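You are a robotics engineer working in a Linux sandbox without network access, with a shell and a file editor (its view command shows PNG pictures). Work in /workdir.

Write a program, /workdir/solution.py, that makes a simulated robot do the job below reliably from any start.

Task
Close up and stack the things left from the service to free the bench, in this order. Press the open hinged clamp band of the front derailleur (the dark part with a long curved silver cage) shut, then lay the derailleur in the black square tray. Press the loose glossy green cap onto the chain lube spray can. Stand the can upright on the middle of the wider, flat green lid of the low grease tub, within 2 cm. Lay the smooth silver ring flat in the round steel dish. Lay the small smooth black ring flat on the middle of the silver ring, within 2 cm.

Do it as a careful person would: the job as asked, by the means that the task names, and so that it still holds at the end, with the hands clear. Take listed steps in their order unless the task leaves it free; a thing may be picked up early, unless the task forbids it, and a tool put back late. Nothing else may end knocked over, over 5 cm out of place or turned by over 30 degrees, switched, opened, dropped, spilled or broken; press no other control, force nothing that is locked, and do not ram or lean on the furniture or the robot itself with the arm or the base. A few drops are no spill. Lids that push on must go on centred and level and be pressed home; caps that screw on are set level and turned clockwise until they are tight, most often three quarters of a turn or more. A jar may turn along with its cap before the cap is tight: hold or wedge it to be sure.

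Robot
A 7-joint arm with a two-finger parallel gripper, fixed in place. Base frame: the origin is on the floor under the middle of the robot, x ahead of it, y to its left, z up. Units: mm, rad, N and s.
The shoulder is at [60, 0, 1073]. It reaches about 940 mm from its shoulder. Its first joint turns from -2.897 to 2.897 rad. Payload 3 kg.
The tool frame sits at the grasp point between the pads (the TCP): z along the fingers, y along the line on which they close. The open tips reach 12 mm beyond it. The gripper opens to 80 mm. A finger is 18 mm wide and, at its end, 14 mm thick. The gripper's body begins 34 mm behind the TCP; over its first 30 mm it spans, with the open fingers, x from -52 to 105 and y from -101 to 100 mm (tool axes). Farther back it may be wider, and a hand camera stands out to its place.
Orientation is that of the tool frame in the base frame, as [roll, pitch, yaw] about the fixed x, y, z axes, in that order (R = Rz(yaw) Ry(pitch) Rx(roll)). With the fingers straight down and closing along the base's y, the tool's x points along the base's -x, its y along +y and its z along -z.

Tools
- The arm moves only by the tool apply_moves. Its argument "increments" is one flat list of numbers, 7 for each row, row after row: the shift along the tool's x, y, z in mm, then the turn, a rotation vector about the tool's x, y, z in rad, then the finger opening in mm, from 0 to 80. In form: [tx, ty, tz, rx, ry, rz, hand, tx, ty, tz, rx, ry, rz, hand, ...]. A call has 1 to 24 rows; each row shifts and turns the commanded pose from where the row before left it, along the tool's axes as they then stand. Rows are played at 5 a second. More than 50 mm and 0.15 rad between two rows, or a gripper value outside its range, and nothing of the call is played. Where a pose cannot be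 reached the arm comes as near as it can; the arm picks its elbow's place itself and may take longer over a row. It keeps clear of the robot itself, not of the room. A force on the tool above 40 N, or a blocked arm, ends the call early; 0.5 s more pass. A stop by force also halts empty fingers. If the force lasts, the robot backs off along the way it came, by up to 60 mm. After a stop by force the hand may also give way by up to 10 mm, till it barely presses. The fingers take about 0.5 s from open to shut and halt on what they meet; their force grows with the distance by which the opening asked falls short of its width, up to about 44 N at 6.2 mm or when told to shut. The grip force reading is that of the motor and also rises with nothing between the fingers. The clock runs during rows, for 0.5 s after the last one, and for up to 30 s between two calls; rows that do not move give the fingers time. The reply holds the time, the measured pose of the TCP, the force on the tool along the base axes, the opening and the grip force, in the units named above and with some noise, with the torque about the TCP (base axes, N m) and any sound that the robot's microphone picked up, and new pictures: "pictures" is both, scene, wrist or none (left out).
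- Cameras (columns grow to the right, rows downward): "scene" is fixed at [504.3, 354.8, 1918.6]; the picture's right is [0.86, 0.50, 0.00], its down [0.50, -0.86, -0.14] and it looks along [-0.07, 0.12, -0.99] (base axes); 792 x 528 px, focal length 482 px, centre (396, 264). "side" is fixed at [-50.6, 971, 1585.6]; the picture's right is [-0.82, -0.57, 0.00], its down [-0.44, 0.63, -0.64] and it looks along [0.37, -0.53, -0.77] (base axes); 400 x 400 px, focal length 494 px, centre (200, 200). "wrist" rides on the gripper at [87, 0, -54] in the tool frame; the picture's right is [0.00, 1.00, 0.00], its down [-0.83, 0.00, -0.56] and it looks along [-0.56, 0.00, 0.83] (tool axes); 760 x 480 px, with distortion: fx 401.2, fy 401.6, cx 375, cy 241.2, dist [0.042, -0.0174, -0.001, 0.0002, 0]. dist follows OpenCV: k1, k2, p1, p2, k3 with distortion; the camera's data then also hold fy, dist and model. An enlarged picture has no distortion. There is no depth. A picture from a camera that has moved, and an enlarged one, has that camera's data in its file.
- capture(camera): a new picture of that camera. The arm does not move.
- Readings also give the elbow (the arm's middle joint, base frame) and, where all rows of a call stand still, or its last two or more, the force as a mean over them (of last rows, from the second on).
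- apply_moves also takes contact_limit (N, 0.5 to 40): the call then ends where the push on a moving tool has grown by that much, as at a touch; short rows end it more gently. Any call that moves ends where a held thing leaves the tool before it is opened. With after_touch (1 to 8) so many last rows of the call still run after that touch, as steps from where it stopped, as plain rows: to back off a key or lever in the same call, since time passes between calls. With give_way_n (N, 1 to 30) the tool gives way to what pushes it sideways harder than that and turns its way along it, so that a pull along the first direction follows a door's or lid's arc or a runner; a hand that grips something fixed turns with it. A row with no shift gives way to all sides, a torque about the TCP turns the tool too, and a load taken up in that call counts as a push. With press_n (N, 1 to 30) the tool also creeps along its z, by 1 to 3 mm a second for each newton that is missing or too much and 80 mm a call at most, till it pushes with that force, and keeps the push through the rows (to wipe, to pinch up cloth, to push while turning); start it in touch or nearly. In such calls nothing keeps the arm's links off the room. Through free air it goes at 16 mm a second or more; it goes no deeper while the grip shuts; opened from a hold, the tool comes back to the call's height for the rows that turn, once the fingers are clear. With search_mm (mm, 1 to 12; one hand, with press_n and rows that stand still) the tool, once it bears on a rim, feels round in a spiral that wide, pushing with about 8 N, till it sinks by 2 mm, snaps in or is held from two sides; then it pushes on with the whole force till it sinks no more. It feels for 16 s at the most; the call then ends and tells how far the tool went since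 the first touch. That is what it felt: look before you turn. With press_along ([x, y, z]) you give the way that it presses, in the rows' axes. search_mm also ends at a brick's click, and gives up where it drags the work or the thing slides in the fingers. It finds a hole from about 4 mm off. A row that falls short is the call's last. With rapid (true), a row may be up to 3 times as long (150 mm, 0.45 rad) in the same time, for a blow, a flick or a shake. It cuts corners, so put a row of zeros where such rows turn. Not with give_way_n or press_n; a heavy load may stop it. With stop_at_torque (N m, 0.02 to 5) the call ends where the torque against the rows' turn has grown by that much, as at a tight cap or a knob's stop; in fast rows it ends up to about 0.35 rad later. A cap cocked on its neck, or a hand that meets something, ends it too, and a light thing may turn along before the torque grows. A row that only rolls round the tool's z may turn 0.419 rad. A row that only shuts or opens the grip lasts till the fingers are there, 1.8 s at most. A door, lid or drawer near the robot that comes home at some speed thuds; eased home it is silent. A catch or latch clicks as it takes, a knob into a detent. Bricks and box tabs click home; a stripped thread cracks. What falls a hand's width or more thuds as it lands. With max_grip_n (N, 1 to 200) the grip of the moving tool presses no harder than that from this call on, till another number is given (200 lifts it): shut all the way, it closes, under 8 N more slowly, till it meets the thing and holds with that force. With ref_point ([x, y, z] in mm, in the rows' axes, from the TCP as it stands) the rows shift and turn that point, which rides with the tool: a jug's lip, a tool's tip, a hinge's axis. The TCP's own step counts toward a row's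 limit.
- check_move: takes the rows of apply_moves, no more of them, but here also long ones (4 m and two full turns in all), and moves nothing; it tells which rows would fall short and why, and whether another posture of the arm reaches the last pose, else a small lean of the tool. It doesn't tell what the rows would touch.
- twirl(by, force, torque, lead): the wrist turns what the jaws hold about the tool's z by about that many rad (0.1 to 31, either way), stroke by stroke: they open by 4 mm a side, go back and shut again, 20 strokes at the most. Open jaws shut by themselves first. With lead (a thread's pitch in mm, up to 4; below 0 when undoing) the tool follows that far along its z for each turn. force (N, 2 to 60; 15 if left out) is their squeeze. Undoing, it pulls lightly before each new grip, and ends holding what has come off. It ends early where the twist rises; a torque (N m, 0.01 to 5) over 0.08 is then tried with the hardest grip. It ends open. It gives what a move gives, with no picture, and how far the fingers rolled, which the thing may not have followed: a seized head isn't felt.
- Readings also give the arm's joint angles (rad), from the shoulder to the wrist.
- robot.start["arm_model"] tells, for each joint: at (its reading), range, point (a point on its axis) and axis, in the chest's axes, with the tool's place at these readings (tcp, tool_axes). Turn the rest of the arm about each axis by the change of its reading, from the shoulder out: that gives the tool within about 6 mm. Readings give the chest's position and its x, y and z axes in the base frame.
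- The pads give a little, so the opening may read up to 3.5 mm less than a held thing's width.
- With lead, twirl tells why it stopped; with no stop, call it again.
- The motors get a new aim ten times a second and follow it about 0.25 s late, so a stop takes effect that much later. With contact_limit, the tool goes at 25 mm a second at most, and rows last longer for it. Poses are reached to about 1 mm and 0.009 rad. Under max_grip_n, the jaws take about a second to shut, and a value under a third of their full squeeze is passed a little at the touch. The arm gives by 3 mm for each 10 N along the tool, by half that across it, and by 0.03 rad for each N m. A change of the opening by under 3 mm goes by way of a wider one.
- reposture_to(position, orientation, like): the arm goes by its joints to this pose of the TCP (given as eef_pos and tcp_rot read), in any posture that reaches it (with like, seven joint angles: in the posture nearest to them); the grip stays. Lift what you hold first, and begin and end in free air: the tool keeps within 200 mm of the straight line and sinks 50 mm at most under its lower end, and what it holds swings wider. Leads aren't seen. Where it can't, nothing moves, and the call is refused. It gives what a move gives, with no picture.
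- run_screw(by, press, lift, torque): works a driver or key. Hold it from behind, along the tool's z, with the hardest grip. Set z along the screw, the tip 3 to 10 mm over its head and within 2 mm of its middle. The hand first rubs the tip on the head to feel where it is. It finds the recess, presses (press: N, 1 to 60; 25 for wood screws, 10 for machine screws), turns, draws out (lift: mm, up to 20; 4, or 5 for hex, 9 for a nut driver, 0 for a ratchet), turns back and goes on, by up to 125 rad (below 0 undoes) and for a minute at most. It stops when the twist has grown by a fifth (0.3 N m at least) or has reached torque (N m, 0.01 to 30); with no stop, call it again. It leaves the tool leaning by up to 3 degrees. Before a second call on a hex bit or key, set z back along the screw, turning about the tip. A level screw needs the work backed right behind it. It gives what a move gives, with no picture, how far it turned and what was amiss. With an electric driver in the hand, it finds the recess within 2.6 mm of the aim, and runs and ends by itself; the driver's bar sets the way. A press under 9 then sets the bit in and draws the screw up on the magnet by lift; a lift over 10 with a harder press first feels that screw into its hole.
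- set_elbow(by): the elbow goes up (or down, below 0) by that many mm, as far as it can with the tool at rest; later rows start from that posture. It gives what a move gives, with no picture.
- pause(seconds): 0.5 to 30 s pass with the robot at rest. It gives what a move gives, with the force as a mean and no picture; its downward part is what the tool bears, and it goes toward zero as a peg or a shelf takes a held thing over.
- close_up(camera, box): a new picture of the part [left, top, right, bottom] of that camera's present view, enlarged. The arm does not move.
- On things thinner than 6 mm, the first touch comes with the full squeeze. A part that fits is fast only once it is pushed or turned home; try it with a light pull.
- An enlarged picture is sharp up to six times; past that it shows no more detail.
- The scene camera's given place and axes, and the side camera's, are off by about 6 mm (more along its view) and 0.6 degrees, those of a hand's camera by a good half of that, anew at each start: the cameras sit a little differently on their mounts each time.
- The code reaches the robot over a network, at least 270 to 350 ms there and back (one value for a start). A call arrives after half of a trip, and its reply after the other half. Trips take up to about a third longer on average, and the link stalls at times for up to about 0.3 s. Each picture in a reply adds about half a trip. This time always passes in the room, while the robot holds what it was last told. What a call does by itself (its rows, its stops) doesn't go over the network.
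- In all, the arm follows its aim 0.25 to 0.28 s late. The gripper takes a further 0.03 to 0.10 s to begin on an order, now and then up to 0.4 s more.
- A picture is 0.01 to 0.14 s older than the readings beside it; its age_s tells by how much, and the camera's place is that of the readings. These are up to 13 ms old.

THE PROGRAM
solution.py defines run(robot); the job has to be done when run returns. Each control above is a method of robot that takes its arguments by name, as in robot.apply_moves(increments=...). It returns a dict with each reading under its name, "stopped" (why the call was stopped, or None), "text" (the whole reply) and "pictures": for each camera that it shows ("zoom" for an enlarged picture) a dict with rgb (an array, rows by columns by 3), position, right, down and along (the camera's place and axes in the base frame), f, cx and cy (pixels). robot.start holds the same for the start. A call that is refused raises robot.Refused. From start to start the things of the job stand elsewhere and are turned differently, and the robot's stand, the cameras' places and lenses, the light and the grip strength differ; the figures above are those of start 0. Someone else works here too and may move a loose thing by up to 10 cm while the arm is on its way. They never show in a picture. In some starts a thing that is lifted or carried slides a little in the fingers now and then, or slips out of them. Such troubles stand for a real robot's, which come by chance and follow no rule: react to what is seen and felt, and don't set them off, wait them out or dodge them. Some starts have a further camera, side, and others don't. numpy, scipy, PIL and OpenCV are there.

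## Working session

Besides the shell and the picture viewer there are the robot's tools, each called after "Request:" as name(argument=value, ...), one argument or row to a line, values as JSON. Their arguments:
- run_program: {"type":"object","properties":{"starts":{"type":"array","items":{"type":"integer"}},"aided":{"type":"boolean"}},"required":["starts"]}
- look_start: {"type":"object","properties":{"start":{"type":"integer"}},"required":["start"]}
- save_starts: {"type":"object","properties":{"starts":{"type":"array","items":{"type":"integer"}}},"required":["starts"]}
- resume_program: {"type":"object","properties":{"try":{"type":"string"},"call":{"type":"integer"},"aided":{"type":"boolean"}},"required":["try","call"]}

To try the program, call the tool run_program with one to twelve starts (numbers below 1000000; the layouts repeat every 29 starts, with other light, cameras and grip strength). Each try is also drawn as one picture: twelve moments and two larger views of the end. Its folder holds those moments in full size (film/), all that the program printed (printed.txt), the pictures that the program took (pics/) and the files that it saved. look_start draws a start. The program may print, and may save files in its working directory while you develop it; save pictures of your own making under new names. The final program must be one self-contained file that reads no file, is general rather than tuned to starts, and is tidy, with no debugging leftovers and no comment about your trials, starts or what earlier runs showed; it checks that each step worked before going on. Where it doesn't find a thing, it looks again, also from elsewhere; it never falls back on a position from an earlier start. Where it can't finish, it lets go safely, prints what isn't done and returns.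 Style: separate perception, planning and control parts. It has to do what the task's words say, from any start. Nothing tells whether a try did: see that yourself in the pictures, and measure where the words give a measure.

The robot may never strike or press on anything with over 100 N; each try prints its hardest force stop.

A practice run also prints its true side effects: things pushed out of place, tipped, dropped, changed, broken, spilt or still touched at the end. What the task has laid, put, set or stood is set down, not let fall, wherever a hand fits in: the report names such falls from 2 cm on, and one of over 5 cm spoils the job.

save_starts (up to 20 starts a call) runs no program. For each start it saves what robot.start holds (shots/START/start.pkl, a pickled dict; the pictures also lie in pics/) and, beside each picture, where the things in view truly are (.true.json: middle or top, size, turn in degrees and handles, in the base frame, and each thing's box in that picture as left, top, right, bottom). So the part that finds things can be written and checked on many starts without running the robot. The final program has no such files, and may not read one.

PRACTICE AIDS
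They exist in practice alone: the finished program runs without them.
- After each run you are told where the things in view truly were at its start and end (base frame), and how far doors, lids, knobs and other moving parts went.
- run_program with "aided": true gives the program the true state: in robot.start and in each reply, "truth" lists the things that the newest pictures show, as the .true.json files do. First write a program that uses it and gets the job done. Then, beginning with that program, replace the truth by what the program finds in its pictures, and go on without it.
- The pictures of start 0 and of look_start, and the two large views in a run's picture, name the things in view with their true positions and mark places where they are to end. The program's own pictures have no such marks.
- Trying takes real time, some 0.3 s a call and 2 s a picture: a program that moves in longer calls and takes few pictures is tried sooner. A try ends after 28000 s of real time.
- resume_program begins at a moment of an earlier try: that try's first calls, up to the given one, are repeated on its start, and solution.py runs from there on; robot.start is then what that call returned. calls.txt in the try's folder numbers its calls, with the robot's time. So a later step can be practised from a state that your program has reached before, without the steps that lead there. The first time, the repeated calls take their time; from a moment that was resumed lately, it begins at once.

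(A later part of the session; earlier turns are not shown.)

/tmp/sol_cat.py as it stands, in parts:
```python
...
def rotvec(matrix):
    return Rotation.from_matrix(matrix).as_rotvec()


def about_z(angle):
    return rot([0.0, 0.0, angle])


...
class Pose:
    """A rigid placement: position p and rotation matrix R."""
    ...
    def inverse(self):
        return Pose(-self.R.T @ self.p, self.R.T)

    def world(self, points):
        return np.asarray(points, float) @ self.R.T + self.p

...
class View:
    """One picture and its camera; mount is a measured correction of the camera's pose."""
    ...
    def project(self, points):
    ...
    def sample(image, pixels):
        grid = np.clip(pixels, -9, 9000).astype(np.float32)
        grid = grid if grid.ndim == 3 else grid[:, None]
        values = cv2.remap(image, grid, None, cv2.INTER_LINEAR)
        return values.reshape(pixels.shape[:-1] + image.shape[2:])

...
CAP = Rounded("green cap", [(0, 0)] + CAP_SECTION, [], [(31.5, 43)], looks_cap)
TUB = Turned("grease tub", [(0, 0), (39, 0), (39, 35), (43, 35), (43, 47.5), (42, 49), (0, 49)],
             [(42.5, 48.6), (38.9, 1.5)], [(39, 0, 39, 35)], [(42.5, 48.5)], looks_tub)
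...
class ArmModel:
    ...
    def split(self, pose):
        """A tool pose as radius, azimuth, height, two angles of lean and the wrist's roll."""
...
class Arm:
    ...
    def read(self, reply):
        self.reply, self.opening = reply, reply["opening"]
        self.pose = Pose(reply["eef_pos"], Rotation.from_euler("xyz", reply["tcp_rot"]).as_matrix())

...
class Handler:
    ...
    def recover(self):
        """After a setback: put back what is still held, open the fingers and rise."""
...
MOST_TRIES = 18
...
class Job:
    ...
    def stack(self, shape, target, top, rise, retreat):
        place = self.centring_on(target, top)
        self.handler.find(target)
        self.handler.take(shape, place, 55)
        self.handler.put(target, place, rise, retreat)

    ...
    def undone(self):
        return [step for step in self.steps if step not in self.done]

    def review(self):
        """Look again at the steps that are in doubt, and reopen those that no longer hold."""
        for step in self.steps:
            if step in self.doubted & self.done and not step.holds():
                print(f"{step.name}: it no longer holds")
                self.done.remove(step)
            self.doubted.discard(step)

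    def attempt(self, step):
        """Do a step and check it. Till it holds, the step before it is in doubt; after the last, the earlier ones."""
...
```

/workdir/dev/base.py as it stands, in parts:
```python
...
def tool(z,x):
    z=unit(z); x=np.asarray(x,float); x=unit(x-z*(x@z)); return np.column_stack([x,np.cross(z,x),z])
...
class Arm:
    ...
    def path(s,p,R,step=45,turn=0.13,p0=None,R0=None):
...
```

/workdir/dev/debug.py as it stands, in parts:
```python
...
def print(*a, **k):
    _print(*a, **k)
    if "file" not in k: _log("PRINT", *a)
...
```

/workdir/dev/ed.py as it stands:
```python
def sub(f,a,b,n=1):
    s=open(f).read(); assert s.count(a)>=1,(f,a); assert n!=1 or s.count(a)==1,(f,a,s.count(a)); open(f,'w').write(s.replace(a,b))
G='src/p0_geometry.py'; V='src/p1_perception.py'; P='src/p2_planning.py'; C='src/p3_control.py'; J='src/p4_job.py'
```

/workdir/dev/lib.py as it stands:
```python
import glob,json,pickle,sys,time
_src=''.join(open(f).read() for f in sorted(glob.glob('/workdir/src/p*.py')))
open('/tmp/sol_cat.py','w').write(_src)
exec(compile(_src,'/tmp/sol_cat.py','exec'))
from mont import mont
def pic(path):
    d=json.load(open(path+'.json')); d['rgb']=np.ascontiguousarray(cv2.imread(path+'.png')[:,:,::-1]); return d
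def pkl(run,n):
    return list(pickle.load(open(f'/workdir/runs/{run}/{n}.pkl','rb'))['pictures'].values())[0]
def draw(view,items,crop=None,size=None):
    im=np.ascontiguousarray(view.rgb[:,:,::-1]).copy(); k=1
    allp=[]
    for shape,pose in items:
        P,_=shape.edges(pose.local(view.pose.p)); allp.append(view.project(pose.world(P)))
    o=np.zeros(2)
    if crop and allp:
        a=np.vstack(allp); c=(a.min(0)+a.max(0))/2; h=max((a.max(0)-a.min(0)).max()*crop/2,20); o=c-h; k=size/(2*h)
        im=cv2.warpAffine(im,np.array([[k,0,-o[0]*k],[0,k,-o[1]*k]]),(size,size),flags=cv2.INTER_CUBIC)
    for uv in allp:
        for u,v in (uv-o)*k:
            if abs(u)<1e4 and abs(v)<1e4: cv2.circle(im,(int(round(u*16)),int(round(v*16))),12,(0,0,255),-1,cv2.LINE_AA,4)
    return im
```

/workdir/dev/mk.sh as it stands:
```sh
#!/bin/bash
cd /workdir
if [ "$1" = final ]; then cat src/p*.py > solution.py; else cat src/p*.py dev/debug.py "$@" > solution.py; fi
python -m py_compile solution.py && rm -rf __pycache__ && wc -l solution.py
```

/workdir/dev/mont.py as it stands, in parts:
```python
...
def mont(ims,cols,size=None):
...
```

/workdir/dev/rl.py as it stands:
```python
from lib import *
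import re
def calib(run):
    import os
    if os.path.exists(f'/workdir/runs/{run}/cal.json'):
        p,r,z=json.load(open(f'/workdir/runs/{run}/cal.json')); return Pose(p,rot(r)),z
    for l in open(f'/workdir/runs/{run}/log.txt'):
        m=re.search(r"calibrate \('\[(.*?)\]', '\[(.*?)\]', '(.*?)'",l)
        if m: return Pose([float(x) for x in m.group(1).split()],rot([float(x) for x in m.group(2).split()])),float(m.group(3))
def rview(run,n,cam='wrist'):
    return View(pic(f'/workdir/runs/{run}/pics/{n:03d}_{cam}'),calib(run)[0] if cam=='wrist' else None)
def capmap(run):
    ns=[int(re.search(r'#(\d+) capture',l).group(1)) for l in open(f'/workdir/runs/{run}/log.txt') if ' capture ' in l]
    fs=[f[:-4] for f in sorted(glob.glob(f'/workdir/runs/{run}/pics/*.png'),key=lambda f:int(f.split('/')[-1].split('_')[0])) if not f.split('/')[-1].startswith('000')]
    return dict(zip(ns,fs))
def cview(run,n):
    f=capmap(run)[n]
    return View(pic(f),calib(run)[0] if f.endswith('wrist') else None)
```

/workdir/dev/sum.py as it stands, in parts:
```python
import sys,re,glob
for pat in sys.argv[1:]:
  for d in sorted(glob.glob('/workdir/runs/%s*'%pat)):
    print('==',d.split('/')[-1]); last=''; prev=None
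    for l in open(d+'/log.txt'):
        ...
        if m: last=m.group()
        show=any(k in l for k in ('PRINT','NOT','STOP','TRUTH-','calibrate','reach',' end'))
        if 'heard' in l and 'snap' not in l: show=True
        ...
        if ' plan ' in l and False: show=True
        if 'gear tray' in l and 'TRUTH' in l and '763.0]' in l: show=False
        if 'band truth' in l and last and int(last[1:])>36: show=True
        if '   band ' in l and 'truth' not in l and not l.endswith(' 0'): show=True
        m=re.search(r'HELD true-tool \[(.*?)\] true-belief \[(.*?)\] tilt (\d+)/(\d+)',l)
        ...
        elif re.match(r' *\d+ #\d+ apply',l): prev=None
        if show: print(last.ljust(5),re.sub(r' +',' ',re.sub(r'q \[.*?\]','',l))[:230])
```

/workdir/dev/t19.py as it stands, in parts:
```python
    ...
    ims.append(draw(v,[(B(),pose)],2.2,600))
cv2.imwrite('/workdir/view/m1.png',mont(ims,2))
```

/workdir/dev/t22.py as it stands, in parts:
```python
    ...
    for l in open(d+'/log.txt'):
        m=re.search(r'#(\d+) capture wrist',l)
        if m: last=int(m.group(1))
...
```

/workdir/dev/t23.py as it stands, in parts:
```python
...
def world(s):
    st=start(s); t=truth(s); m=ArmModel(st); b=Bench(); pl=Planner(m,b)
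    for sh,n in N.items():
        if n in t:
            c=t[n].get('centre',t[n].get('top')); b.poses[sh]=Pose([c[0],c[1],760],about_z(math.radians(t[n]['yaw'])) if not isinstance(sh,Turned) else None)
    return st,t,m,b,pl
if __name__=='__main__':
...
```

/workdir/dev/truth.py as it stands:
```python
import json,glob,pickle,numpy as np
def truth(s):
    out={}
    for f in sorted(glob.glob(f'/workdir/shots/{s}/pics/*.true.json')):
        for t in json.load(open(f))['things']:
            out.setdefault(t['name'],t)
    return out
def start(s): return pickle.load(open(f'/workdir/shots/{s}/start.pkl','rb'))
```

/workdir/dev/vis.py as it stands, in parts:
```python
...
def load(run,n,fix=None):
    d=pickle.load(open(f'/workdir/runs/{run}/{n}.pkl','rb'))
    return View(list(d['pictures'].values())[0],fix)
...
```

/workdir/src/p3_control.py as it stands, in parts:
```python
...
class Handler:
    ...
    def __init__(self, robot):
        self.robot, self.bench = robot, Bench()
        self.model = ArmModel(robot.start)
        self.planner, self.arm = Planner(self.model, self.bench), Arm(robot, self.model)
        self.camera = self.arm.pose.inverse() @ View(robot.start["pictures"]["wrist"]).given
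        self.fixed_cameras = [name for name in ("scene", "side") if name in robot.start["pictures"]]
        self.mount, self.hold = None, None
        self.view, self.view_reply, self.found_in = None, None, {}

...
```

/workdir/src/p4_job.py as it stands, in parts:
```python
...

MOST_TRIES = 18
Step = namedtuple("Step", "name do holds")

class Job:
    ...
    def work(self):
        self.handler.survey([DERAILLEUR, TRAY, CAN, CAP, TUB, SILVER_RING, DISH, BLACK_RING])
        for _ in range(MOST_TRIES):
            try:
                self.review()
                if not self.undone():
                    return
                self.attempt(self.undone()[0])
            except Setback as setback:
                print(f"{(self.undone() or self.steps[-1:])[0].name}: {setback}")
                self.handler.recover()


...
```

```bash
cd /workdir && python - <<'E'
s=open('dev/t23.py').read()
s=s.replace("    return st,t,m,b,pl","    if CAP not in b.poses: b.poses[CAP]=Pose(b.poses[TUB].p+about_z(math.radians(t['grease tub lid']['yaw']+90))@[-135,-20,0])\n    return st,t,m,b,pl")
open('dev/t23.py','w').write(s)
E
(python dev/t23.py 1 3 4 5 6 7 9 > /tmp/a.txt 2>&1 &  python dev/t23.py 12 16 17 18 21 22 25 > /tmp/b.txt 2>&1; wait); cat /tmp/a.txt /tmp/b.txt
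```

```text
1 band 0.1 | der l0.00 0.1+1.0 | gre l0.66 0.3+0.7 | cap l0.66 0.7+0.3 | sil l0.00 0.9+0.0 | bla l0.00 0.3+1.2
3 band 0.2 | der l0.00 0.4+1.2 | gre l0.42 0.3+0.4 | cap l0.42 0.4+0.3 | sil l0.00 0.6+0.3 | bla l0.15 0.0+1.3
4 band 0.3 | der l0.00 0.3+1.1 | gre l0.42 0.4+0.9 | cap l0.42 0.9+0.4 | sil l0.00 0.3+0.1 | bla l0.00 0.4+1.2
5 band 0.2 | der l0.00 3.5+4.1 | gre l0.30 0.1+0.5 | cap l0.30 0.5+0.4 | sil l0.00 1.3+0.0 | bla l0.00 0.1+1.2
6 band 0.3 | der l0.00 0.4+0.9 | gre l0.00 0.6+0.0 | cap l0.00 0.0+0.0 | sil l0.15 0.1+0.0 | bla l0.15 0.2+1.2
7 band 0.1 | der l0.00 0.3+1.9 | gre l0.54 0.3+0.9 | cap l0.54 0.9+0.4 | sil l0.00 0.1+0.0 | bla l0.00 0.7+1.2
9 band 0.1 | der l0.00 0.3+2.3 | gre l0.66 0.3+1.6 | cap l0.66 1.6+0.3 | sil l0.15 1.2+0.0 | bla l0.00 0.3+1.2
12 band 0.1 | der l0.00 4.7+1.1 | gre l0.00 1.2+0.0 | cap l0.00 0.0+0.0 | sil l0.00 0.3+0.4 | bla l0.15 0.1+1.2
16 band 0.0 | der l0.00 0.0+0.9 | gre l0.15 0.4+0.7 | cap l0.15 0.7+0.0 | sil l0.00 0.1+0.0 | bla l0.00 0.4+1.2
17 band 0.0 | der l0.00 0.0+0.9 | gre l0.30 0.4+0.7 | cap l0.30 0.7+0.2 | sil l0.15 0.4+0.1 | bla l0.15 0.2+1.2
18 band 0.2 | der l0.00 0.4+0.9 | gre l0.00 0.2+0.0 | cap l0.00 0.0+0.0 | sil l0.15 0.1+0.1 | bla l0.00 2.6+1.2
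21 band 0.1 | der l0.00 0.3+2.0 | gre l0.00 1.4+0.0 | cap l0.00 0.0+0.0 | sil l0.00 0.3+0.2 | bla l0.00 0.1+1.3
22 band 0.0 | der l0.00 0.0+1.0 | gre l0.30 0.2+0.4 | cap l0.30 0.4+0.2 | sil l0.00 0.4+0.0 | bla l0.00 1.6+1.2
25 band 0.0 | der l0.00 0.2+1.2 | gre l0.66 0.2+4.1 | cap l0.66 4.1+0.3 | sil l0.00 0.5+0.1 | bla l0.15 0.0+1.2
```

```bash
cd /workdir && python - <<'E'
import sys; sys.path.insert(0,'dev')
from ed import *
sub(J,"MOST_TRIES = 18\n","TRIES_A_STEP, TRIES_IN_ALL = 6, 24\n")
sub(J,'''        for _ in range(MOST_TRIES):
            try:
                self.review()
                if not self.undone():
                    return
                self.attempt(self.undone()[0])
            except Setback as setback:
                print(f"{(self.undone() or self.steps[-1:])[0].name}: {setback}")
                self.handler.recover()
''','''        tried = []
        for _ in range(TRIES_IN_ALL):
            try:
                self.review()
                if not self.undone() or tried.count(self.undone()[0]) == TRIES_A_STEP:
                    return
                tried.append(self.undone()[0])
                self.attempt(tried[-1])
            except Setback as setback:
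                print(f"{tried[-1].name}: {setback}")
                self.handler.recover()
''')
s=open('dev/sum.py').read()
s=s.replace("        if show: print(","        if 'set_e' in l or 'repos' in l: nre+=1\n        if show and cnt<int(os.environ.get('N',25)): cnt+=1; print(").replace("last=''; prev=None","last=''; prev=None; cnt=0; nre=0").replace("import sys,re,glob","import sys,re,glob,os").replace("'reach',' end'","'reach'")
s=s.replace("        if 'gear tray' in l and","        if 'All steps are done' in l: show=False\n        if 'calibrate' in l and abs(float(l.split(\"'\")[-2])-759.6)<1.0: show=False\n        if 'band truth' in l: pass\n        if 'gear tray' in l and")
s=s.replace("int(last[1:])>36: show=True","int(last[1:])>42 and float(l.split()[-1])>2: show=True").replace("not l.endswith(' 0')","not l.endswith((' 0',' 5'))")
open('dev/sum.py','w').write(s)
E
dev/mk.sh
```

```text
1656 solution.py
```

Request:
run_program(
  starts=[5,9,11,15],
  aided=true,
)

```text
start 5: the program ran to its end; ended at 450 s after 203 calls; force stops 0; side effects: none; picture: runs/016_start5/film.png
truly, at the start (base frame, mm): derailleur clamp band middle [650.0, 389.0, 798.0], turned to 100.0 degrees (shut 0.0, open 100.0); front derailleur middle [607.0, 376.0, 778.0], turned 145.0 degrees; gear tray top [799.0, 319.0, 763.0], turned -145.0 degrees; chain lube can middle [21.0, 803.0, 841.0], turned 5.0 degrees; grease tub lid middle [237.0, 746.0, 802.0], turned -45.0 degrees; headset cup middle [389.0, 365.0, 766.0], turned -134.0 degrees; parts dish top [341.0, 501.0, 774.0], turned 152.0 degrees; headset spacer middle [497.0, 353.0, 765.0], turned -170.0 degrees; steel parts dish middle [341.0, 501.0, 781.0], turned 152.0 degrees; derailleur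 cable arm middle [535.0, 327.0, 798.0], turned to -0.0 degrees (shut 0.0, open 25.0); derailleur cage middle [588.0, 407.0, 802.0], slid to -0.0 (shut 0.0, open 12.0)
truly, at the end (base frame, mm): derailleur clamp band middle [788.0, 264.0, 790.0], turned to -0.0 degrees (shut 0.0, open 100.0); front derailleur middle [795.0, 291.0, 782.0], turned 75.0 degrees; gear tray top [799.0, 319.0, 763.0], turned -145.0 degrees; chain lube can middle [242.0, 742.0, 890.0], turned -11.0 degrees; grease tub lid middle [237.0, 746.0, 802.0], turned -45.0 degrees; headset cup middle [339.0, 500.0, 780.0], turned -119.0 degrees; parts dish top [341.0, 501.0, 774.0], turned 152.0 degrees; headset spacer middle [337.0, 498.0, 791.0], turned -152.0 degrees; lid middle [242.0, 742.0, 962.0], turned 134.0 degrees; grease tub middle [237.0, 746.0, 782.0], turned -45.0 degrees; tyre lever middle [344.0, 856.0, 764.0], turned 39.0 degrees; tyre lever middle [322.0, 886.0, 764.0], turned 46.0 degrees; left pedal middle [460.0, 714.0, 772.0], turned -33.0 degrees; tyre lever middle [300.0, 916.0, 764.0], turned 53.0 degrees; steel parts dish middle [341.0, 501.0, 781.0], turned 152.0 degrees; bell lever middle [218.0, 950.0, 777.0], turned to -0.0 degrees (shut 0.0, open 20.0)
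truly, parts that move: derailleur clamp band turns from 0 (shut) to 100 (open) degrees: 100 at the start, -0 to 100 on the way, -0 at the end; derailleur cable arm turns from 0 (shut) to 25 (open) degrees: -0 at the start, -0 to -0 on the way, -0 at the end; derailleur cage slides from 0 (shut) to 12 (open) mm: -0 at the start, -0 to -0 on the way, -0 at the end; left pedal spindle turns from 0 (shut) to 360 (open) degrees: -0 at the start, -0 to -0 on the way, -0 at the end; kickstand foot slides from 0 (shut) to 40 (open) mm: 0 at the start, 0 to 0 on the way, 0 at the end; kickstand lock collar turns from 0 (shut) to 180 (open) degrees: -0 at the start, -0 to -0 on the way, -0 at the end; bell lever turns from 0 (shut) to 20 (open) degrees: -0 at the start, -0 to -0 on the way, -0 at the end; lamp key slides from 0 (shut) to 2 (open) mm: -0 at the start, -0 to -0 on the way, -0 at the end
All steps are done.

start 9: the program ran to its end; ended at 550 s after 239 calls; force stops 0; side effects: none; picture: runs/016_start9/film.png
truly, at the start (base frame, mm): derailleur clamp band middle [604.0, 461.0, 798.0], turned to 100.0 degrees (shut 0.0, open 100.0); front derailleur middle [566.0, 438.0, 778.0], turned 158.0 degrees; gear tray top [785.0, 344.0, 763.0], turned -158.0 degrees; chain lube can middle [152.0, 886.0, 841.0], turned 96.0 degrees; grease tub lid middle [237.0, 746.0, 802.0], turned -45.0 degrees; headset cup middle [465.0, 552.0, 766.0], turned -71.0 degrees; parts dish top [350.0, 612.0, 774.0], turned 134.0 degrees; headset spacer middle [343.0, 423.0, 765.0], turned 172.0 degrees; derailleur cable arm middle [506.0, 374.0, 798.0], turned to -0.0 degrees (shut 0.0, open 25.0)
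truly, at the end (base frame, mm): derailleur clamp band middle [762.0, 294.0, 790.0], turned to 0.0 degrees (shut 0.0, open 100.0); front derailleur middle [775.0, 318.0, 782.0], turned 62.0 degrees; gear tray top [786.0, 344.0, 763.0], turned -158.0 degrees; chain lube can middle [237.0, 744.0, 890.0], turned 65.0 degrees; grease tub lid middle [237.0, 746.0, 802.0], turned -45.0 degrees; headset cup middle [350.0, 612.0, 780.0], turned -42.0 degrees; parts dish top [350.0, 612.0, 774.0], turned 134.0 degrees; headset spacer middle [349.0, 611.0, 791.0], turned -173.0 degrees; lid middle [237.0, 744.0, 962.0], turned 14.0 degrees; grease tub middle [237.0, 746.0, 782.0], turned -45.0 degrees; steel parts dish middle [350.0, 612.0, 781.0], turned 134.0 degrees; tyre lever middle [343.0, 856.0, 764.0], turned 39.0 degrees; tyre lever middle [321.0, 886.0, 764.0], turned 46.0 degrees; left pedal middle [459.0, 714.0, 772.0], turned -33.0 degrees; tyre lever middle [300.0, 916.0, 764.0], turned 53.0 degrees; bell lever middle [218.0, 950.0, 777.0], turned to -0.0 degrees (shut 0.0, open 20.0)
truly, parts that move: derailleur clamp band turns from 0 (shut) to 100 (open) degrees: 100 at the start, -0 to 100 on the way, 0 at the end; derailleur cable arm turns from 0 (shut) to 25 (open) degrees: -0 at the start, -0 to -0 on the way, -0 at the end; derailleur cage slides from 0 (shut) to 12 (open) mm: -0 at the start, -0 to -0 on the way, -0 at the end; left pedal spindle turns from 0 (shut) to 360 (open) degrees: -0 at the start, -0 to -0 on the way, -0 at the end; kickstand foot slides from 0 (shut) to 40 (open) mm: 0 at the start, 0 to 0 on the way, 0 at the end; kickstand lock collar turns from 0 (shut) to 180 (open) degrees: -0 at the start, -0 to -0 on the way, -0 at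 the end; bell lever turns from 0 (shut) to 20 (open) degrees: -0 at the start, -0 to -0 on the way, -0 at the end; lamp key slides from 0 (shut) to 2 (open) mm: -0 at the start, -0 to -0 on the way, -0 at the end
lay the silver ring in the dish: stopped in row 5: the held thing left the tool; the commanded pose is now the measured one
lay the silver ring in the dish: stopped in row 1: the held thing left the tool; the commanded pose is now the measured one
All steps are done.

start 11: the program ran to its end; ended at 458 s after 202 calls; force stops 0; side effects: none; picture: runs/016_start11/film.png
truly, at the start (base frame, mm): derailleur clamp band middle [639.0, -108.0, 798.0], turned to 100.0 degrees (shut 0.0, open 100.0); front derailleur middle [627.0, -65.0, 778.0], turned 53.0 degrees; gear tray top [767.0, -252.0, 763.0], turned -4.0 degrees; chain lube can middle [470.0, 676.0, 841.0], turned 86.0 degrees; grease tub lid middle [645.0, 410.0, 802.0], turned -90.0 degrees; headset cup middle [663.0, 168.0, 766.0], turned 158.0 degrees; parts dish top [519.0, 213.0, 774.0], turned 23.0 degrees; headset spacer middle [494.0, -33.0, 765.0], turned 73.0 degrees; lid middle [510.0, 390.0, 783.0], turned -90.0 degrees; steel parts dish middle [519.0, 213.0, 781.0], turned 23.0 degrees
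truly, at the end (base frame, mm): derailleur clamp band middle [787.0, -219.0, 790.0], turned to -0.0 degrees (shut 0.0, open 100.0); front derailleur middle [768.0, -239.0, 782.0], turned -135.0 degrees; gear tray top [767.0, -252.0, 763.0], turned -4.0 degrees; chain lube can middle [645.0, 408.0, 890.0], turned 56.0 degrees; grease tub lid middle [645.0, 410.0, 802.0], turned -90.0 degrees; headset cup middle [517.0, 211.0, 780.0], turned 173.0 degrees; parts dish top [519.0, 213.0, 774.0], turned 23.0 degrees; headset spacer middle [515.0, 210.0, 791.0], turned 102.0 degrees; lid middle [645.0, 408.0, 962.0], turned 45.0 degrees; grease tub middle [645.0, 410.0, 782.0], turned -90.0 degrees; tyre lever middle [798.0, 412.0, 764.0], turned -6.0 degrees; tyre lever middle [804.0, 449.0, 764.0], turned 1.0 degrees; bell lever middle [776.0, 568.0, 777.0], turned to -0.0 degrees (shut 0.0, open 20.0); tyre lever middle [810.0, 485.0, 764.0], turned 8.0 degrees; steel parts dish middle [519.0, 213.0, 781.0], turned 23.0 degrees; bicycle bell middle [824.0, 585.0, 782.0], turned -70.0 degrees
truly, parts that move: derailleur clamp band turns from 0 (shut) to 100 (open) degrees: 100 at the start, -0 to 100 on the way, -0 at the end; derailleur cable arm turns from 0 (shut) to 25 (open) degrees: -0 at the start, -0 to -0 on the way, -0 at the end; derailleur cage slides from 0 (shut) to 12 (open) mm: -0 at the start, -0 to -0 on the way, -0 at the end; left pedal spindle turns from 0 (shut) to 360 (open) degrees: -0 at the start, -0 to -0 on the way, -0 at the end; kickstand foot slides from 0 (shut) to 40 (open) mm: 0 at the start, 0 to 0 on the way, 0 at the end; kickstand lock collar turns from 0 (shut) to 180 (open) degrees: -0 at the start, -0 to -0 on the way, -0 at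 the end; bell lever turns from 0 (shut) to 20 (open) degrees: -0 at the start, -0 to -0 on the way, -0 at the end; lamp key slides from 0 (shut) to 2 (open) mm: -0 at the start, -0 to -0 on the way, -0 at the end
All steps are done.

start 15: the program ran to its end; ended at 469 s after 203 calls; force stops 0; side effects: none; picture: runs/016_start15/film.png
truly, at the start (base frame, mm): derailleur clamp band middle [556.0, -48.0, 798.0], turned to 100.0 degrees (shut 0.0, open 100.0); front derailleur middle [569.0, -90.0, 778.0], turned -125.0 degrees; gear tray top [655.0, -253.0, 763.0], turned -91.0 degrees; chain lube can middle [561.0, 649.0, 841.0], turned 159.0 degrees; grease tub lid middle [645.0, 410.0, 802.0], turned -90.0 degrees; headset cup middle [545.0, 10.0, 766.0], turned 169.0 degrees; parts dish top [539.0, 245.0, 774.0], turned -22.0 degrees; headset spacer middle [576.0, 89.0, 765.0], turned 155.0 degrees; lid middle [510.0, 390.0, 783.0], turned -90.0 degrees; steel parts dish middle [539.0, 245.0, 781.0], turned -22.0 degrees
truly, at the end (base frame, mm): derailleur clamp band middle [682.0, -258.0, 790.0], turned to 0.1 degrees (shut 0.0, open 100.0); front derailleur middle [659.0, -244.0, 782.0], turned 149.0 degrees; gear tray top [655.0, -253.0, 763.0], turned -91.0 degrees; chain lube can middle [646.0, 408.0, 890.0], turned 144.0 degrees; grease tub lid middle [645.0, 410.0, 802.0], turned -90.0 degrees; headset cup middle [539.0, 245.0, 780.0], turned -161.0 degrees; parts dish top [539.0, 245.0, 774.0], turned -22.0 degrees; headset spacer middle [537.0, 244.0, 791.0], turned 170.0 degrees; lid middle [646.0, 408.0, 962.0], turned -30.0 degrees; grease tub middle [645.0, 410.0, 782.0], turned -90.0 degrees; tyre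 lever middle [798.0, 412.0, 764.0], turned -6.0 degrees; tyre lever middle [804.0, 448.0, 764.0], turned 1.0 degrees; tyre lever middle [810.0, 485.0, 764.0], turned 8.0 degrees; bell lever middle [776.0, 567.0, 777.0], turned to -0.0 degrees (shut 0.0, open 20.0); left pedal middle [780.0, 230.0, 772.0], turned -78.0 degrees; bicycle bell middle [824.0, 585.0, 782.0], turned -70.0 degrees
truly, parts that move: derailleur clamp band turns from 0 (shut) to 100 (open) degrees: 100 at the start, -0 to 100 on the way, 0.1 at the end; left pedal spindle turns from 0 (shut) to 360 (open) degrees: -0 at the start, -0 to -0 on the way, -0 at the end; derailleur cage slides from 0 (shut) to 12 (open) mm: -0 at the start, -0 to -0 on the way, -0 at the end; right pedal spindle turns from 0 (shut) to 360 (open) degrees: -0 at the start, -0 to -0 on the way, -0 at the end; derailleur cable arm turns from 0 (shut) to 25 (open) degrees: -0 at the start, -0 to -0 on the way, -0 at the end; kickstand foot slides from 0 (shut) to 40 (open) mm: 0 at the start, 0 to 0 on the way, 0 at the end; kickstand lock collar turns from 0 (shut) to 180 (open) degrees: -0 at the start, -0 to -0 on the way, -0 at the end; bell lever turns from 0 (shut) to 20 (open) degrees: -0 at the start, -0 to -0 on the way, -0 at the end
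All steps are done.
```

```bash
cd /workdir && python dev/sum.py 016 | cut -c1-190; echo; python dev/sum.py 014_start4 014_start16 | cut -c1-190; grep -h "set_e\|repos" -B1 runs/016_start9/log.txt | sed 's/F \[[^]]*\]//' | cut -c1-110 | head -14
```

```text
== 016_start11
#3     44 #3 set_e 0 t27 [587.4 -37.9 1025.0] F [0.8 -0.2 0.4] op 79.8 out of reach, approached as far as the arm can: row 1
== 016_start15
== 016_start5
#19    58 calibrate ('[1.6 1.4 -1.9]', '[-0.0044 -0.0045 -0.0011]', '758.49')
#124   236 held capped spray can shift [-2.6 -0.2 3.3] turn 0.000 match 0.73 -> 0.82
#186   314 held black ring shift [-3.3 -1.3 1.3] turn 0.000 match 0.76 -> 0.95
== 016_start9
#1     33 #1 set_e 0 t16 [380.2 103.7 1061.2] F [0.0 -0.5 0.2] op 80.0 out of reach, approached as far as the arm can: row 1
#156   274 #156 apply 5 t368 [465.6 551.3 861.7] F [-0.4 0.1 0.5] op 0.0 STOP stopped in row 5: the held thing left the tool; the commanded pose is now the measured one | HELD true-tool [-14
#156   274 PRINT lay the silver ring in the dish: stopped in row 5: the held thing left the tool; the commanded pose is now the measured one
#177   302 #177 apply 15 7.0 t413 [351.8 612.5 801.1] F [0.3 0.2 0.0] op 33.8 | HELD true-tool [-2 0 21] true-belief [1 2 -12] tilt 0/0
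#178   303 #178 apply 1 7.0 t414 [351.7 612.3 800.8] F [0.8 -0.4 0.2] op 0.2 STOP stopped in row 1: the held thing left the tool; the commanded pose is now the measured one | HELD true-tool 
#178   303 PRINT lay the silver ring in the dish: stopped in row 1: the held thing left the tool; the commanded pose is now the measured one

== 014_start4
#38    149 seen black tray [712.9 309.3 759.6] yaw 144 tilt 0 match 0.72 share 1.00 err [-5.1 -2.7]
#53    185 seen black tray [713.1 307.2 759.6] yaw 145 tilt 0 match 0.76 share 0.26 err [-4.9 -4.8]
== 014_start16
#18    99 calibrate ('[2.6 -0.8 8.9]', '[-0.0016 0.0094 -0.0071]', '758.59')
#39    149 seen black tray [770.3 287.1 758.6] yaw 35 tilt 0 match 0.75 share 1.00 err [6.3 3.1]
#54    183 seen black tray [770.8 287.5 758.6] yaw 35 tilt 0 match 0.70 share 0.32 err [6.8 3.5]
#184   372 held black ring shift [-4.2 -0.4 0.8] turn 0.000 match 0.39 -> 0.84
#191   383 seen black ring [277.5 541.6 783.6] yaw 0 tilt 0 match 0.69 share 1.00 err [-2.5 -0.4]
   28    leads black ring [342 420]1.57 [502 675]1.17 [928 364]1.11
   33 #1 set_e  0  t16 [380.2 103.7 1061.2]  op 80.0 q [0.7 -0.7 -0.4 2.7 -0.3 1.1 0.5]  out of reach, approac
   34 #2 repos  0  t18 [380.0 103.6 1061.1]  op 80.0 q [0.3 -0.7 0.0 2.7 0.0 1.1 0.3]  
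--
   46 #11 apply  7  t43 [371.6 556.7 1025.4]  op 80.0 q [1.3 0.4 -0.3 1.7 0.4 1.2 1.1]  
   47 #12 repos  0  t45 [371.4 556.8 1025.3]  op 80.0 q [1.0 0.3 -0.0 1.7 0.3 1.2 1.2]  
--
  134 #66 apply  5  t162 [774.7 286.8 1024.4]  op 25.7 q [0.6 0.9 -0.4 0.9 0.3 1.4 0.7]  
  135 #67 repos  0  t164 [775.0 286.7 1024.8]  op 25.7 q [0.4 0.8 -0.0 0.9 0.0 1.4 0.9]  
--
  145 #73 apply  7  t180 [104.1 798.1 1022.7]  op 25.7 q [1.3 0.8 0.3 1.1 -0.4 1.1 0.7]  
  146 #74 repos  0  t181 [104.2 797.7 1022.9]  op 25.7 q [1.5 0.8 0.0 1.1 -0.1 1.0 0.5]  
--
  198 #105 apply  2  t254 [152.3 882.9 1023.4]  op 79.9 q [1.2 1.0 0.5 0.9 -0.8 0.7 -2.6]  
```

```bash
cd /workdir && cat > dev/held.py <<'E'
import sys,re,glob
for pat in sys.argv[1:]:
  for d in sorted(glob.glob('/workdir/runs/%s*'%pat)):
    out=[]; before=None; pend=None
    for l in open(d+'/log.txt'):
        m=re.search(r'true-belief \[(.*?)\]',l)
        if m:
            before=m.group(1)
            if pend: out.append(pend+' -> '+before); pend=None
        m=re.search(r'held (.*?) shift \[(.*?)\] turn (\S+) match (\S+) -> (\S+)',l)
        if m and (abs(float(m.group(2).split()[0]))>0.05 or '-a' in sys.argv): pend='%s [%s] %s>%s: err %s'%(m.group(1)[:6],m.group(2),m.group(4),m.group(5),before)
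    if out: print(d.split('/')[-1],*out,sep='\n   ')
E
python dev/held.py 013 014 016; grep -h calibrate runs/01[346]*/log.txt | cut -c20- | tr -d "'" | paste - - 
```

```text
013_start1
   silver [1.8 0.4 -0.2] 0.59>0.76: err 0 -1 1 -> -0 1 1
013_start3
   capped [-2.4 1.6 2.0] 0.52>0.81: err -1 -1 -1 -> -0 1 3
014_start10
   capped [-0.8 2.6 -1.3] 0.46>0.86: err -0 -3 1 -> -1 1 1
   black  [0.1 1.5 0.9] 0.76>0.94: err 1 -0 1 -> 1 1 2
014_start12
   green  [-1.6 -0.3 0.3] 0.69>0.90: err 0 -1 0 -> -0 -2 1
   capped [-2.7 -1.0 4.0] 0.67>0.86: err 1 1 1 -> -1 -2 5
   silver [-2.1 -0.3 -0.6] 0.21>0.84: err -1 1 0 -> 1 -1 0
   black  [-3.4 -0.4 0.5] 0.48>0.86: err -0 0 1 -> 3 -1 1
014_start13
   green  [-3.1 -0.1 0.3] 0.39>0.97: err 1 2 0 -> 1 -1 1
   capped [-3.5 -0.2 1.2] 0.23>0.87: err -1 -2 -0 -> -0 1 3
   silver [-2.0 0.2 0.2] 0.50>0.78: err -0 1 0 -> 1 -1 -0
   black  [-2.1 0.2 0.3] 0.74>0.92: err -0 -0 1 -> 1 -2 1
014_start14
   capped [1.5 0.2 1.8] 0.76>0.88: err 1 -0 0 -> -0 0 2
   silver [2.8 -0.1 -0.2] 0.22>0.72: err 1 -0 1 -> -1 -0 1
   black  [0.7 -0.0 0.4] 0.90>0.93: err 0 -0 0 -> 0 0 2
014_start16
   capped [-2.7 -0.0 2.7] 0.61>0.85: err 0 -0 2 -> 1 1 5
   silver [-2.4 -0.4 -0.3] 0.28>0.86: err -1 1 1 -> 1 -2 1
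   black  [-4.2 -0.4 0.8] 0.39>0.84: err -0 0 1 -> 4 -0 2
014_start4
   green  [0.9 1.4 0.6] 0.57>0.92: err -0 1 1 -> -1 -0 -0
   silver [1.8 1.2 -0.5] 0.60>0.79: err -0 -1 1 -> 1 1 0
   black  [0.8 1.1 0.5] 0.71>0.84: err 2 1 1 -> 1 1 1
016_start11
   capped [1.8 -1.9 1.9] 0.54>0.83: err 1 1 1 -> -1 -1 2
   silver [2.8 -1.5 -1.3] 0.49>0.81: err 2 0 1 -> -1 -1 -0
016_start5
   green  [-1.3 -1.1 0.5] 0.54>0.88: err -0 -0 2 -> 2 0 3
   capped [-2.6 -0.2 3.3] 0.73>0.82: err 0 -2 1 -> 2 -0 5
   silver [-2.1 -1.3 0.4] 0.50>0.84: err 0 1 1 -> -1 -1 2
   black  [-3.3 -1.3 1.3] 0.76>0.95: err -0 1 2 -> -2 -3 4
016_start9
   capped [3.0 -0.9 -1.2] 0.88>0.97: err 1 1 1 -> 0 -0 -2
   silver [1.8 -2.0 0.1] 0.39>0.83: err -1 0 1 -> 1 2 1
   black  [-2.1 -1.9 0.2] 0.73>0.94: err 1 1 1 -> -2 1 2
([-0.5 0.9 -2.9], [0.0043 0.0034 -0.0016], 759.04)	([-2.1 -2.7 -6.1], [0.0027 0.0036 0.0044], 760.07)
([0.6 -2.8 1.2], [0.0020 -0.0024 0.0016], 758.91)	([-0.1 1.4 2.6], [0.0053 -0.0031 -0.0026], 759.58)
([-1.5 -2.9 -0.5], [0.0033 0.0013 0.0036], 759.77)	([1.8 -0.6 -1.6], [-0.0013 -0.0014 0.0049], 759.78)
([0.9 -1.7 -5.0], [0.0017 -0.0003 -0.0023], 759.52)	([-2.3 -2.2 3.0], [-0.0036 -0.0008 -0.0025], 759.71)
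([2.6 -0.8 8.9], [-0.0016 0.0094 -0.0071], 758.59)	([-2.1 -0.9 4.3], [0.0074 0.0016 -0.0035], 759.61)
([1.7 1.6 -2.0], [-0.0035 -0.0046 -0.0019], 758.61)	([1.4 0.3 0.2], [0.0027 -0.0016 0.0008], 759.08)
([-0.6 1.9 3.5], [0.0073 -0.0022 -0.0028], 758.82)	([-2.4 -2.2 2.5], [-0.0036 -0.0006 -0.0022], 760.04)
([1.6 1.4 -1.9], [-0.0044 -0.0045 -0.0011], 758.49)	([1.3 0.0 0.2], [0.0019 -0.0013 0.0008], 759.28)
```

```bash
cd /workdir && cat > dev/t24.py <<'E'
import sys; sys.path.insert(0,'dev')
from rl import *
from truth import start
ims=[]
for run in ['014_start13','014_start16','014_start12','016_start5','014_start14','016_start11','014_start4','013_start1']:
    s=int(run.split('start')[1]); st=start(s)
    tool0=Pose(st['eef_pos'],Rotation.from_euler('xyz',st['tcp_rot']).as_matrix()); cam=tool0.inverse()@View(st['pictures']['wrist']).given
    op=None
    for l in open(f'runs/{run}/log.txt'):
        m=re.search(r' op (\S+)',l)
        if m: op=float(m.group(1))
        m=re.search(r'#(\d+) capture wrist',l)
        if m and op is not None and op<1: n=int(m.group(1)); break
    v=cview(run,n); tool=v.given@cam.inverse()
    # the finger's front face laid flat: y across, z down, at x=9
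    Y,Z=np.meshgrid(np.arange(-25,25,.125),np.arange(22,-22,-.125)); P=np.stack([np.full_like(Y,9),Y,Z],-1)
    im=v.sample(v.rgb,v.project(tool.world(P)))[:,:,::-1].copy()
    for z in (12,0): cv2.line(im,(0,int((22-z)*8)),(400,int((22-z)*8)),(0,0,255),1)
    cv2.line(im,(200,0),(200,352),(0,0,255),1); cv2.putText(im,run,(5,20),0,.6,(255,0,0),2); ims.append(im)
    print(run,np.round(cam.p,2),np.round(v.centre,1),np.round(v.focal,1))
cv2.imwrite('view/m1.png',mont(ims,4))
E
python dev/t24.py
```

```text
014_start13 [ 85.    0.1 -52.6] [374.5 240.7] [401.2 401.6]
014_start16 [ 85.    -0.33 -53.  ] [374.5 240.7] [401.2 401.6]
014_start12 [ 85.3   -0.13 -52.7 ] [374.5 240.7] [401.2 401.6]
016_start5 [ 85.9   -1.68 -52.6 ] [374.5 240.7] [401.2 401.6]
014_start14 [ 88.3   -0.22 -52.7 ] [374.5 240.7] [401.2 401.6]
016_start11 [ 87.9   -1.18 -53.  ] [374.5 240.7] [401.2 401.6]
014_start4 [ 87.3    0.97 -52.9 ] [374.5 240.7] [401.2 401.6]
013_start1 [ 88.1    0.88 -52.7 ] [374.5 240.7] [401.2 401.6]
```

View /workdir/view/m1.png

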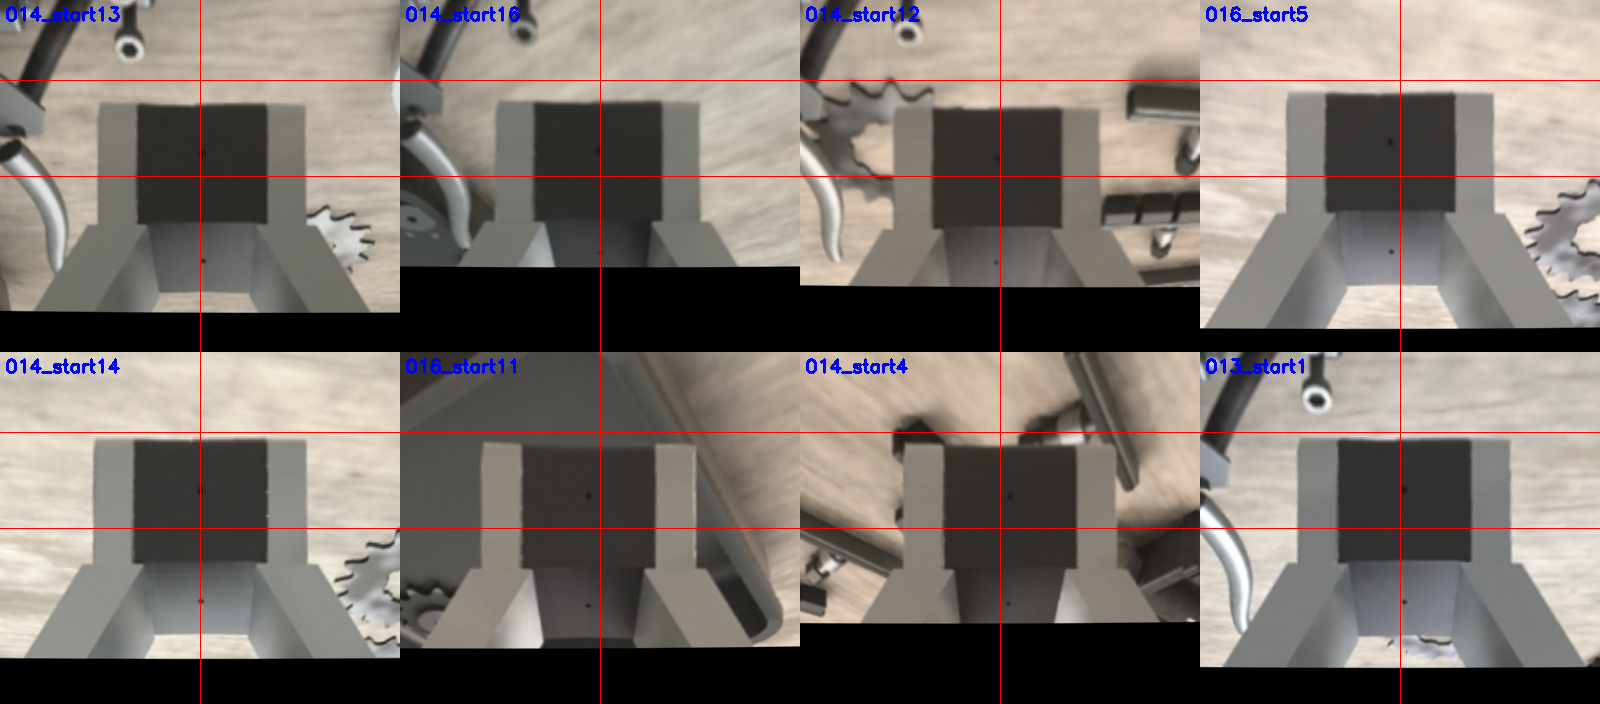

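```bash
cd /workdir && cat > dev/t25.py <<'E'
import sys; sys.path.insert(0,'dev')
from rl import *
from truth import start
for run in sys.argv[1:]:
    s=int(run.split('start')[1]); st=start(s)
    tool0=Pose(st['eef_pos'],Rotation.from_euler('xyz',st['tcp_rot']).as_matrix()); cam=tool0.inverse()@View(st['pictures']['wrist']).given
    cm=capmap(run); out=[]
    for l in open(f'runs/{run}/log.txt'):
        m=re.search(r' t\d+ \[(.*?)\]',l)
        if m: p=np.array([float(x) for x in m.group(1).split()])
        m=re.search(r'#(\d+) capture wrist',l)
        if m:
            d=json.load(open(cm[int(m.group(1))]+'.json')); R=np.column_stack([d['right'],d['down'],d['along']])@cam.R.T
            out.append((np.array(d['position'])-p)@R)
    out=np.array(out); print(run,'start',np.round(cam.p,1),'median',np.round(np.median(out,0),2),'sd',np.round(out.std(0),2), np.round(out[:4],1).tolist())
E
python dev/t25.py 014_start13 014_start16 016_start5 014_start14 016_start11; cat shots/13/pics/*wrist.json | head -c 600; echo; cat runs/014_start13/pics/000_wrist.json | head -c 600; grep -m1 "#1 " runs/014_start13/log.txt
```

```text
014_start13 start [ 85.    0.1 -52.6] median [ 86.51  -1.14 -52.64] sd [0.93 0.88 0.35] [[87.6, 0.6, -51.9], [87.7, -0.8, -52.4], [85.2, 0.8, -53.1], [85.6, -1.0, -52.5]]
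014_start16 start [ 85.   -0.3 -53. ] median [ 86.91  -0.35 -52.91] sd [0.92 0.8  0.24] [[86.8, 1.2, -52.8], [87.9, -0.3, -53.1], [85.3, 0.0, -53.2], [86.3, -1.3, -52.9]]
016_start5 start [ 85.9  -1.7 -52.6] median [ 87.52  -1.16 -52.85] sd [1.02 1.1  0.31] [[86.6, 1.3, -52.5], [88.3, 0.0, -52.6], [84.8, -0.9, -52.9], [87.1, -1.8, -52.5]]
014_start14 start [ 88.3  -0.2 -52.7] median [ 86.76   0.44 -52.83] sd [1.14 0.74 0.27] [[85.4, 0.4, -53.6], [86.5, 1.4, -52.9], [87.2, -1.2, -52.8], [88.1, 0.1, -53.1]]
016_start11 start [ 87.9  -1.2 -53. ] median [ 87.22   0.77 -52.63] sd [1.14 1.09 0.2 ] [[85.8, 1.5, -52.8], [88.0, 0.8, -52.7], [85.7, -1.5, -52.8], [87.8, -1.6, -52.8]]
{"position": [-96.8, 423.5, 1125.3], "right": [-0.0017, 1.0, -0.0006], "down": [0.8274, 0.0017, 0.5617], "along": [0.5617, 0.0005, -0.8274], "f": 401.2, "cx": 375.0, "cy": 241.2, "fy": 401.6, "dist": [0.042, -0.0174, -0.001, 0.0002, 0], "model": "radial", "age_s": 0.106}
{"position": [-96.8, 423.5, 1125.3], "right": [-0.0017, 1.0, -0.0006], "down": [0.8274, 0.0017, 0.5617], "along": [0.5617, 0.0005, -0.8274], "f": 401.2, "cx": 375.0, "cy": 241.2, "fy": 401.6, "dist": [0.042, -0.0174, -0.001, 0.0002, 0], "model": "radial", "age_s": 0.106}   64 #1 apply 24  t19 [238.9 489.5 1042.9] F [-0.8 -0.2 0.4] op 80.0  
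```

```bash
cd /workdir && cat > dev/t25.py <<'E'
import sys; sys.path.insert(0,'dev')
from rl import *
from truth import start
for run in sys.argv[1:]:
    s=int(run.split('start')[1]); st=start(s)
    tool0=Pose(st['eef_pos'],Rotation.from_euler('xyz',st['tcp_rot']).as_matrix()); cam=tool0.inverse()@View(st['pictures']['wrist']).given
    cm=capmap(run); A=[];y=[]
    for l in open(f'runs/{run}/log.txt'):
        m=re.search(r' t\d+ \[(.*?)\]',l)
        if m: p=np.array([float(x) for x in m.group(1).split()])
        m=re.search(r'#(\d+) capture wrist',l)
        if m:
            d=json.load(open(cm[int(m.group(1))]+'.json')); R=np.column_stack([d['right'],d['down'],d['along']])@cam.R.T
            A.append(np.hstack([R,np.eye(3)])); y.append(np.array(d['position'])-p)
    A=np.vstack(A); y=np.hstack(y); x=np.linalg.lstsq(A,y,rcond=None)[0]
    print(run,np.round(x,2),'res',np.round((A@x-y).reshape(-1,3).std(0),2), 'camR',np.round(rotvec(cam.R),4))
E
python dev/t25.py 014_start13 014_start16 016_start5 014_start14 016_start11 016_start9 013_start1
```

```text
014_start13 [ 8.659e+01  6.000e-02 -5.337e+01  1.570e+00  4.000e-02 -7.100e-01] res [0.18 0.18 0.3 ] camR [-0.4672 -0.4671  1.5198]
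014_start16 [ 86.56   0.09 -53.78   1.2   -0.35  -0.89] res [0.2  0.19 0.23] camR [-0.4671 -0.4674  1.5208]
016_start5 [ 86.6   -0.14 -54.     0.71  -1.47  -1.22] res [0.2  0.19 0.3 ] camR [-0.4694 -0.4662  1.5198]
014_start14 [ 8.667e+01 -3.000e-02 -5.358e+01 -1.390e+00  1.000e-02 -7.800e-01] res [0.18 0.2  0.21] camR [-0.4696 -0.4677  1.5211]
016_start11 [ 8.672e+01 -3.000e-02 -5.383e+01 -1.180e+00 -1.050e+00 -1.240e+00] res [0.2  0.21 0.22] camR [-0.4691 -0.4685  1.5193]
016_start9 [ 8.662e+01 -0.000e+00 -5.354e+01 -2.000e-02 -1.710e+00 -8.300e-01] res [0.17 0.21 0.3 ] camR [-0.4679 -0.4683  1.5183]
013_start1 [ 86.65   0.18 -53.32  -1.57   0.43  -0.64] res [0.17 0.19 0.24] camR [-0.4668 -0.4702  1.5212]
```

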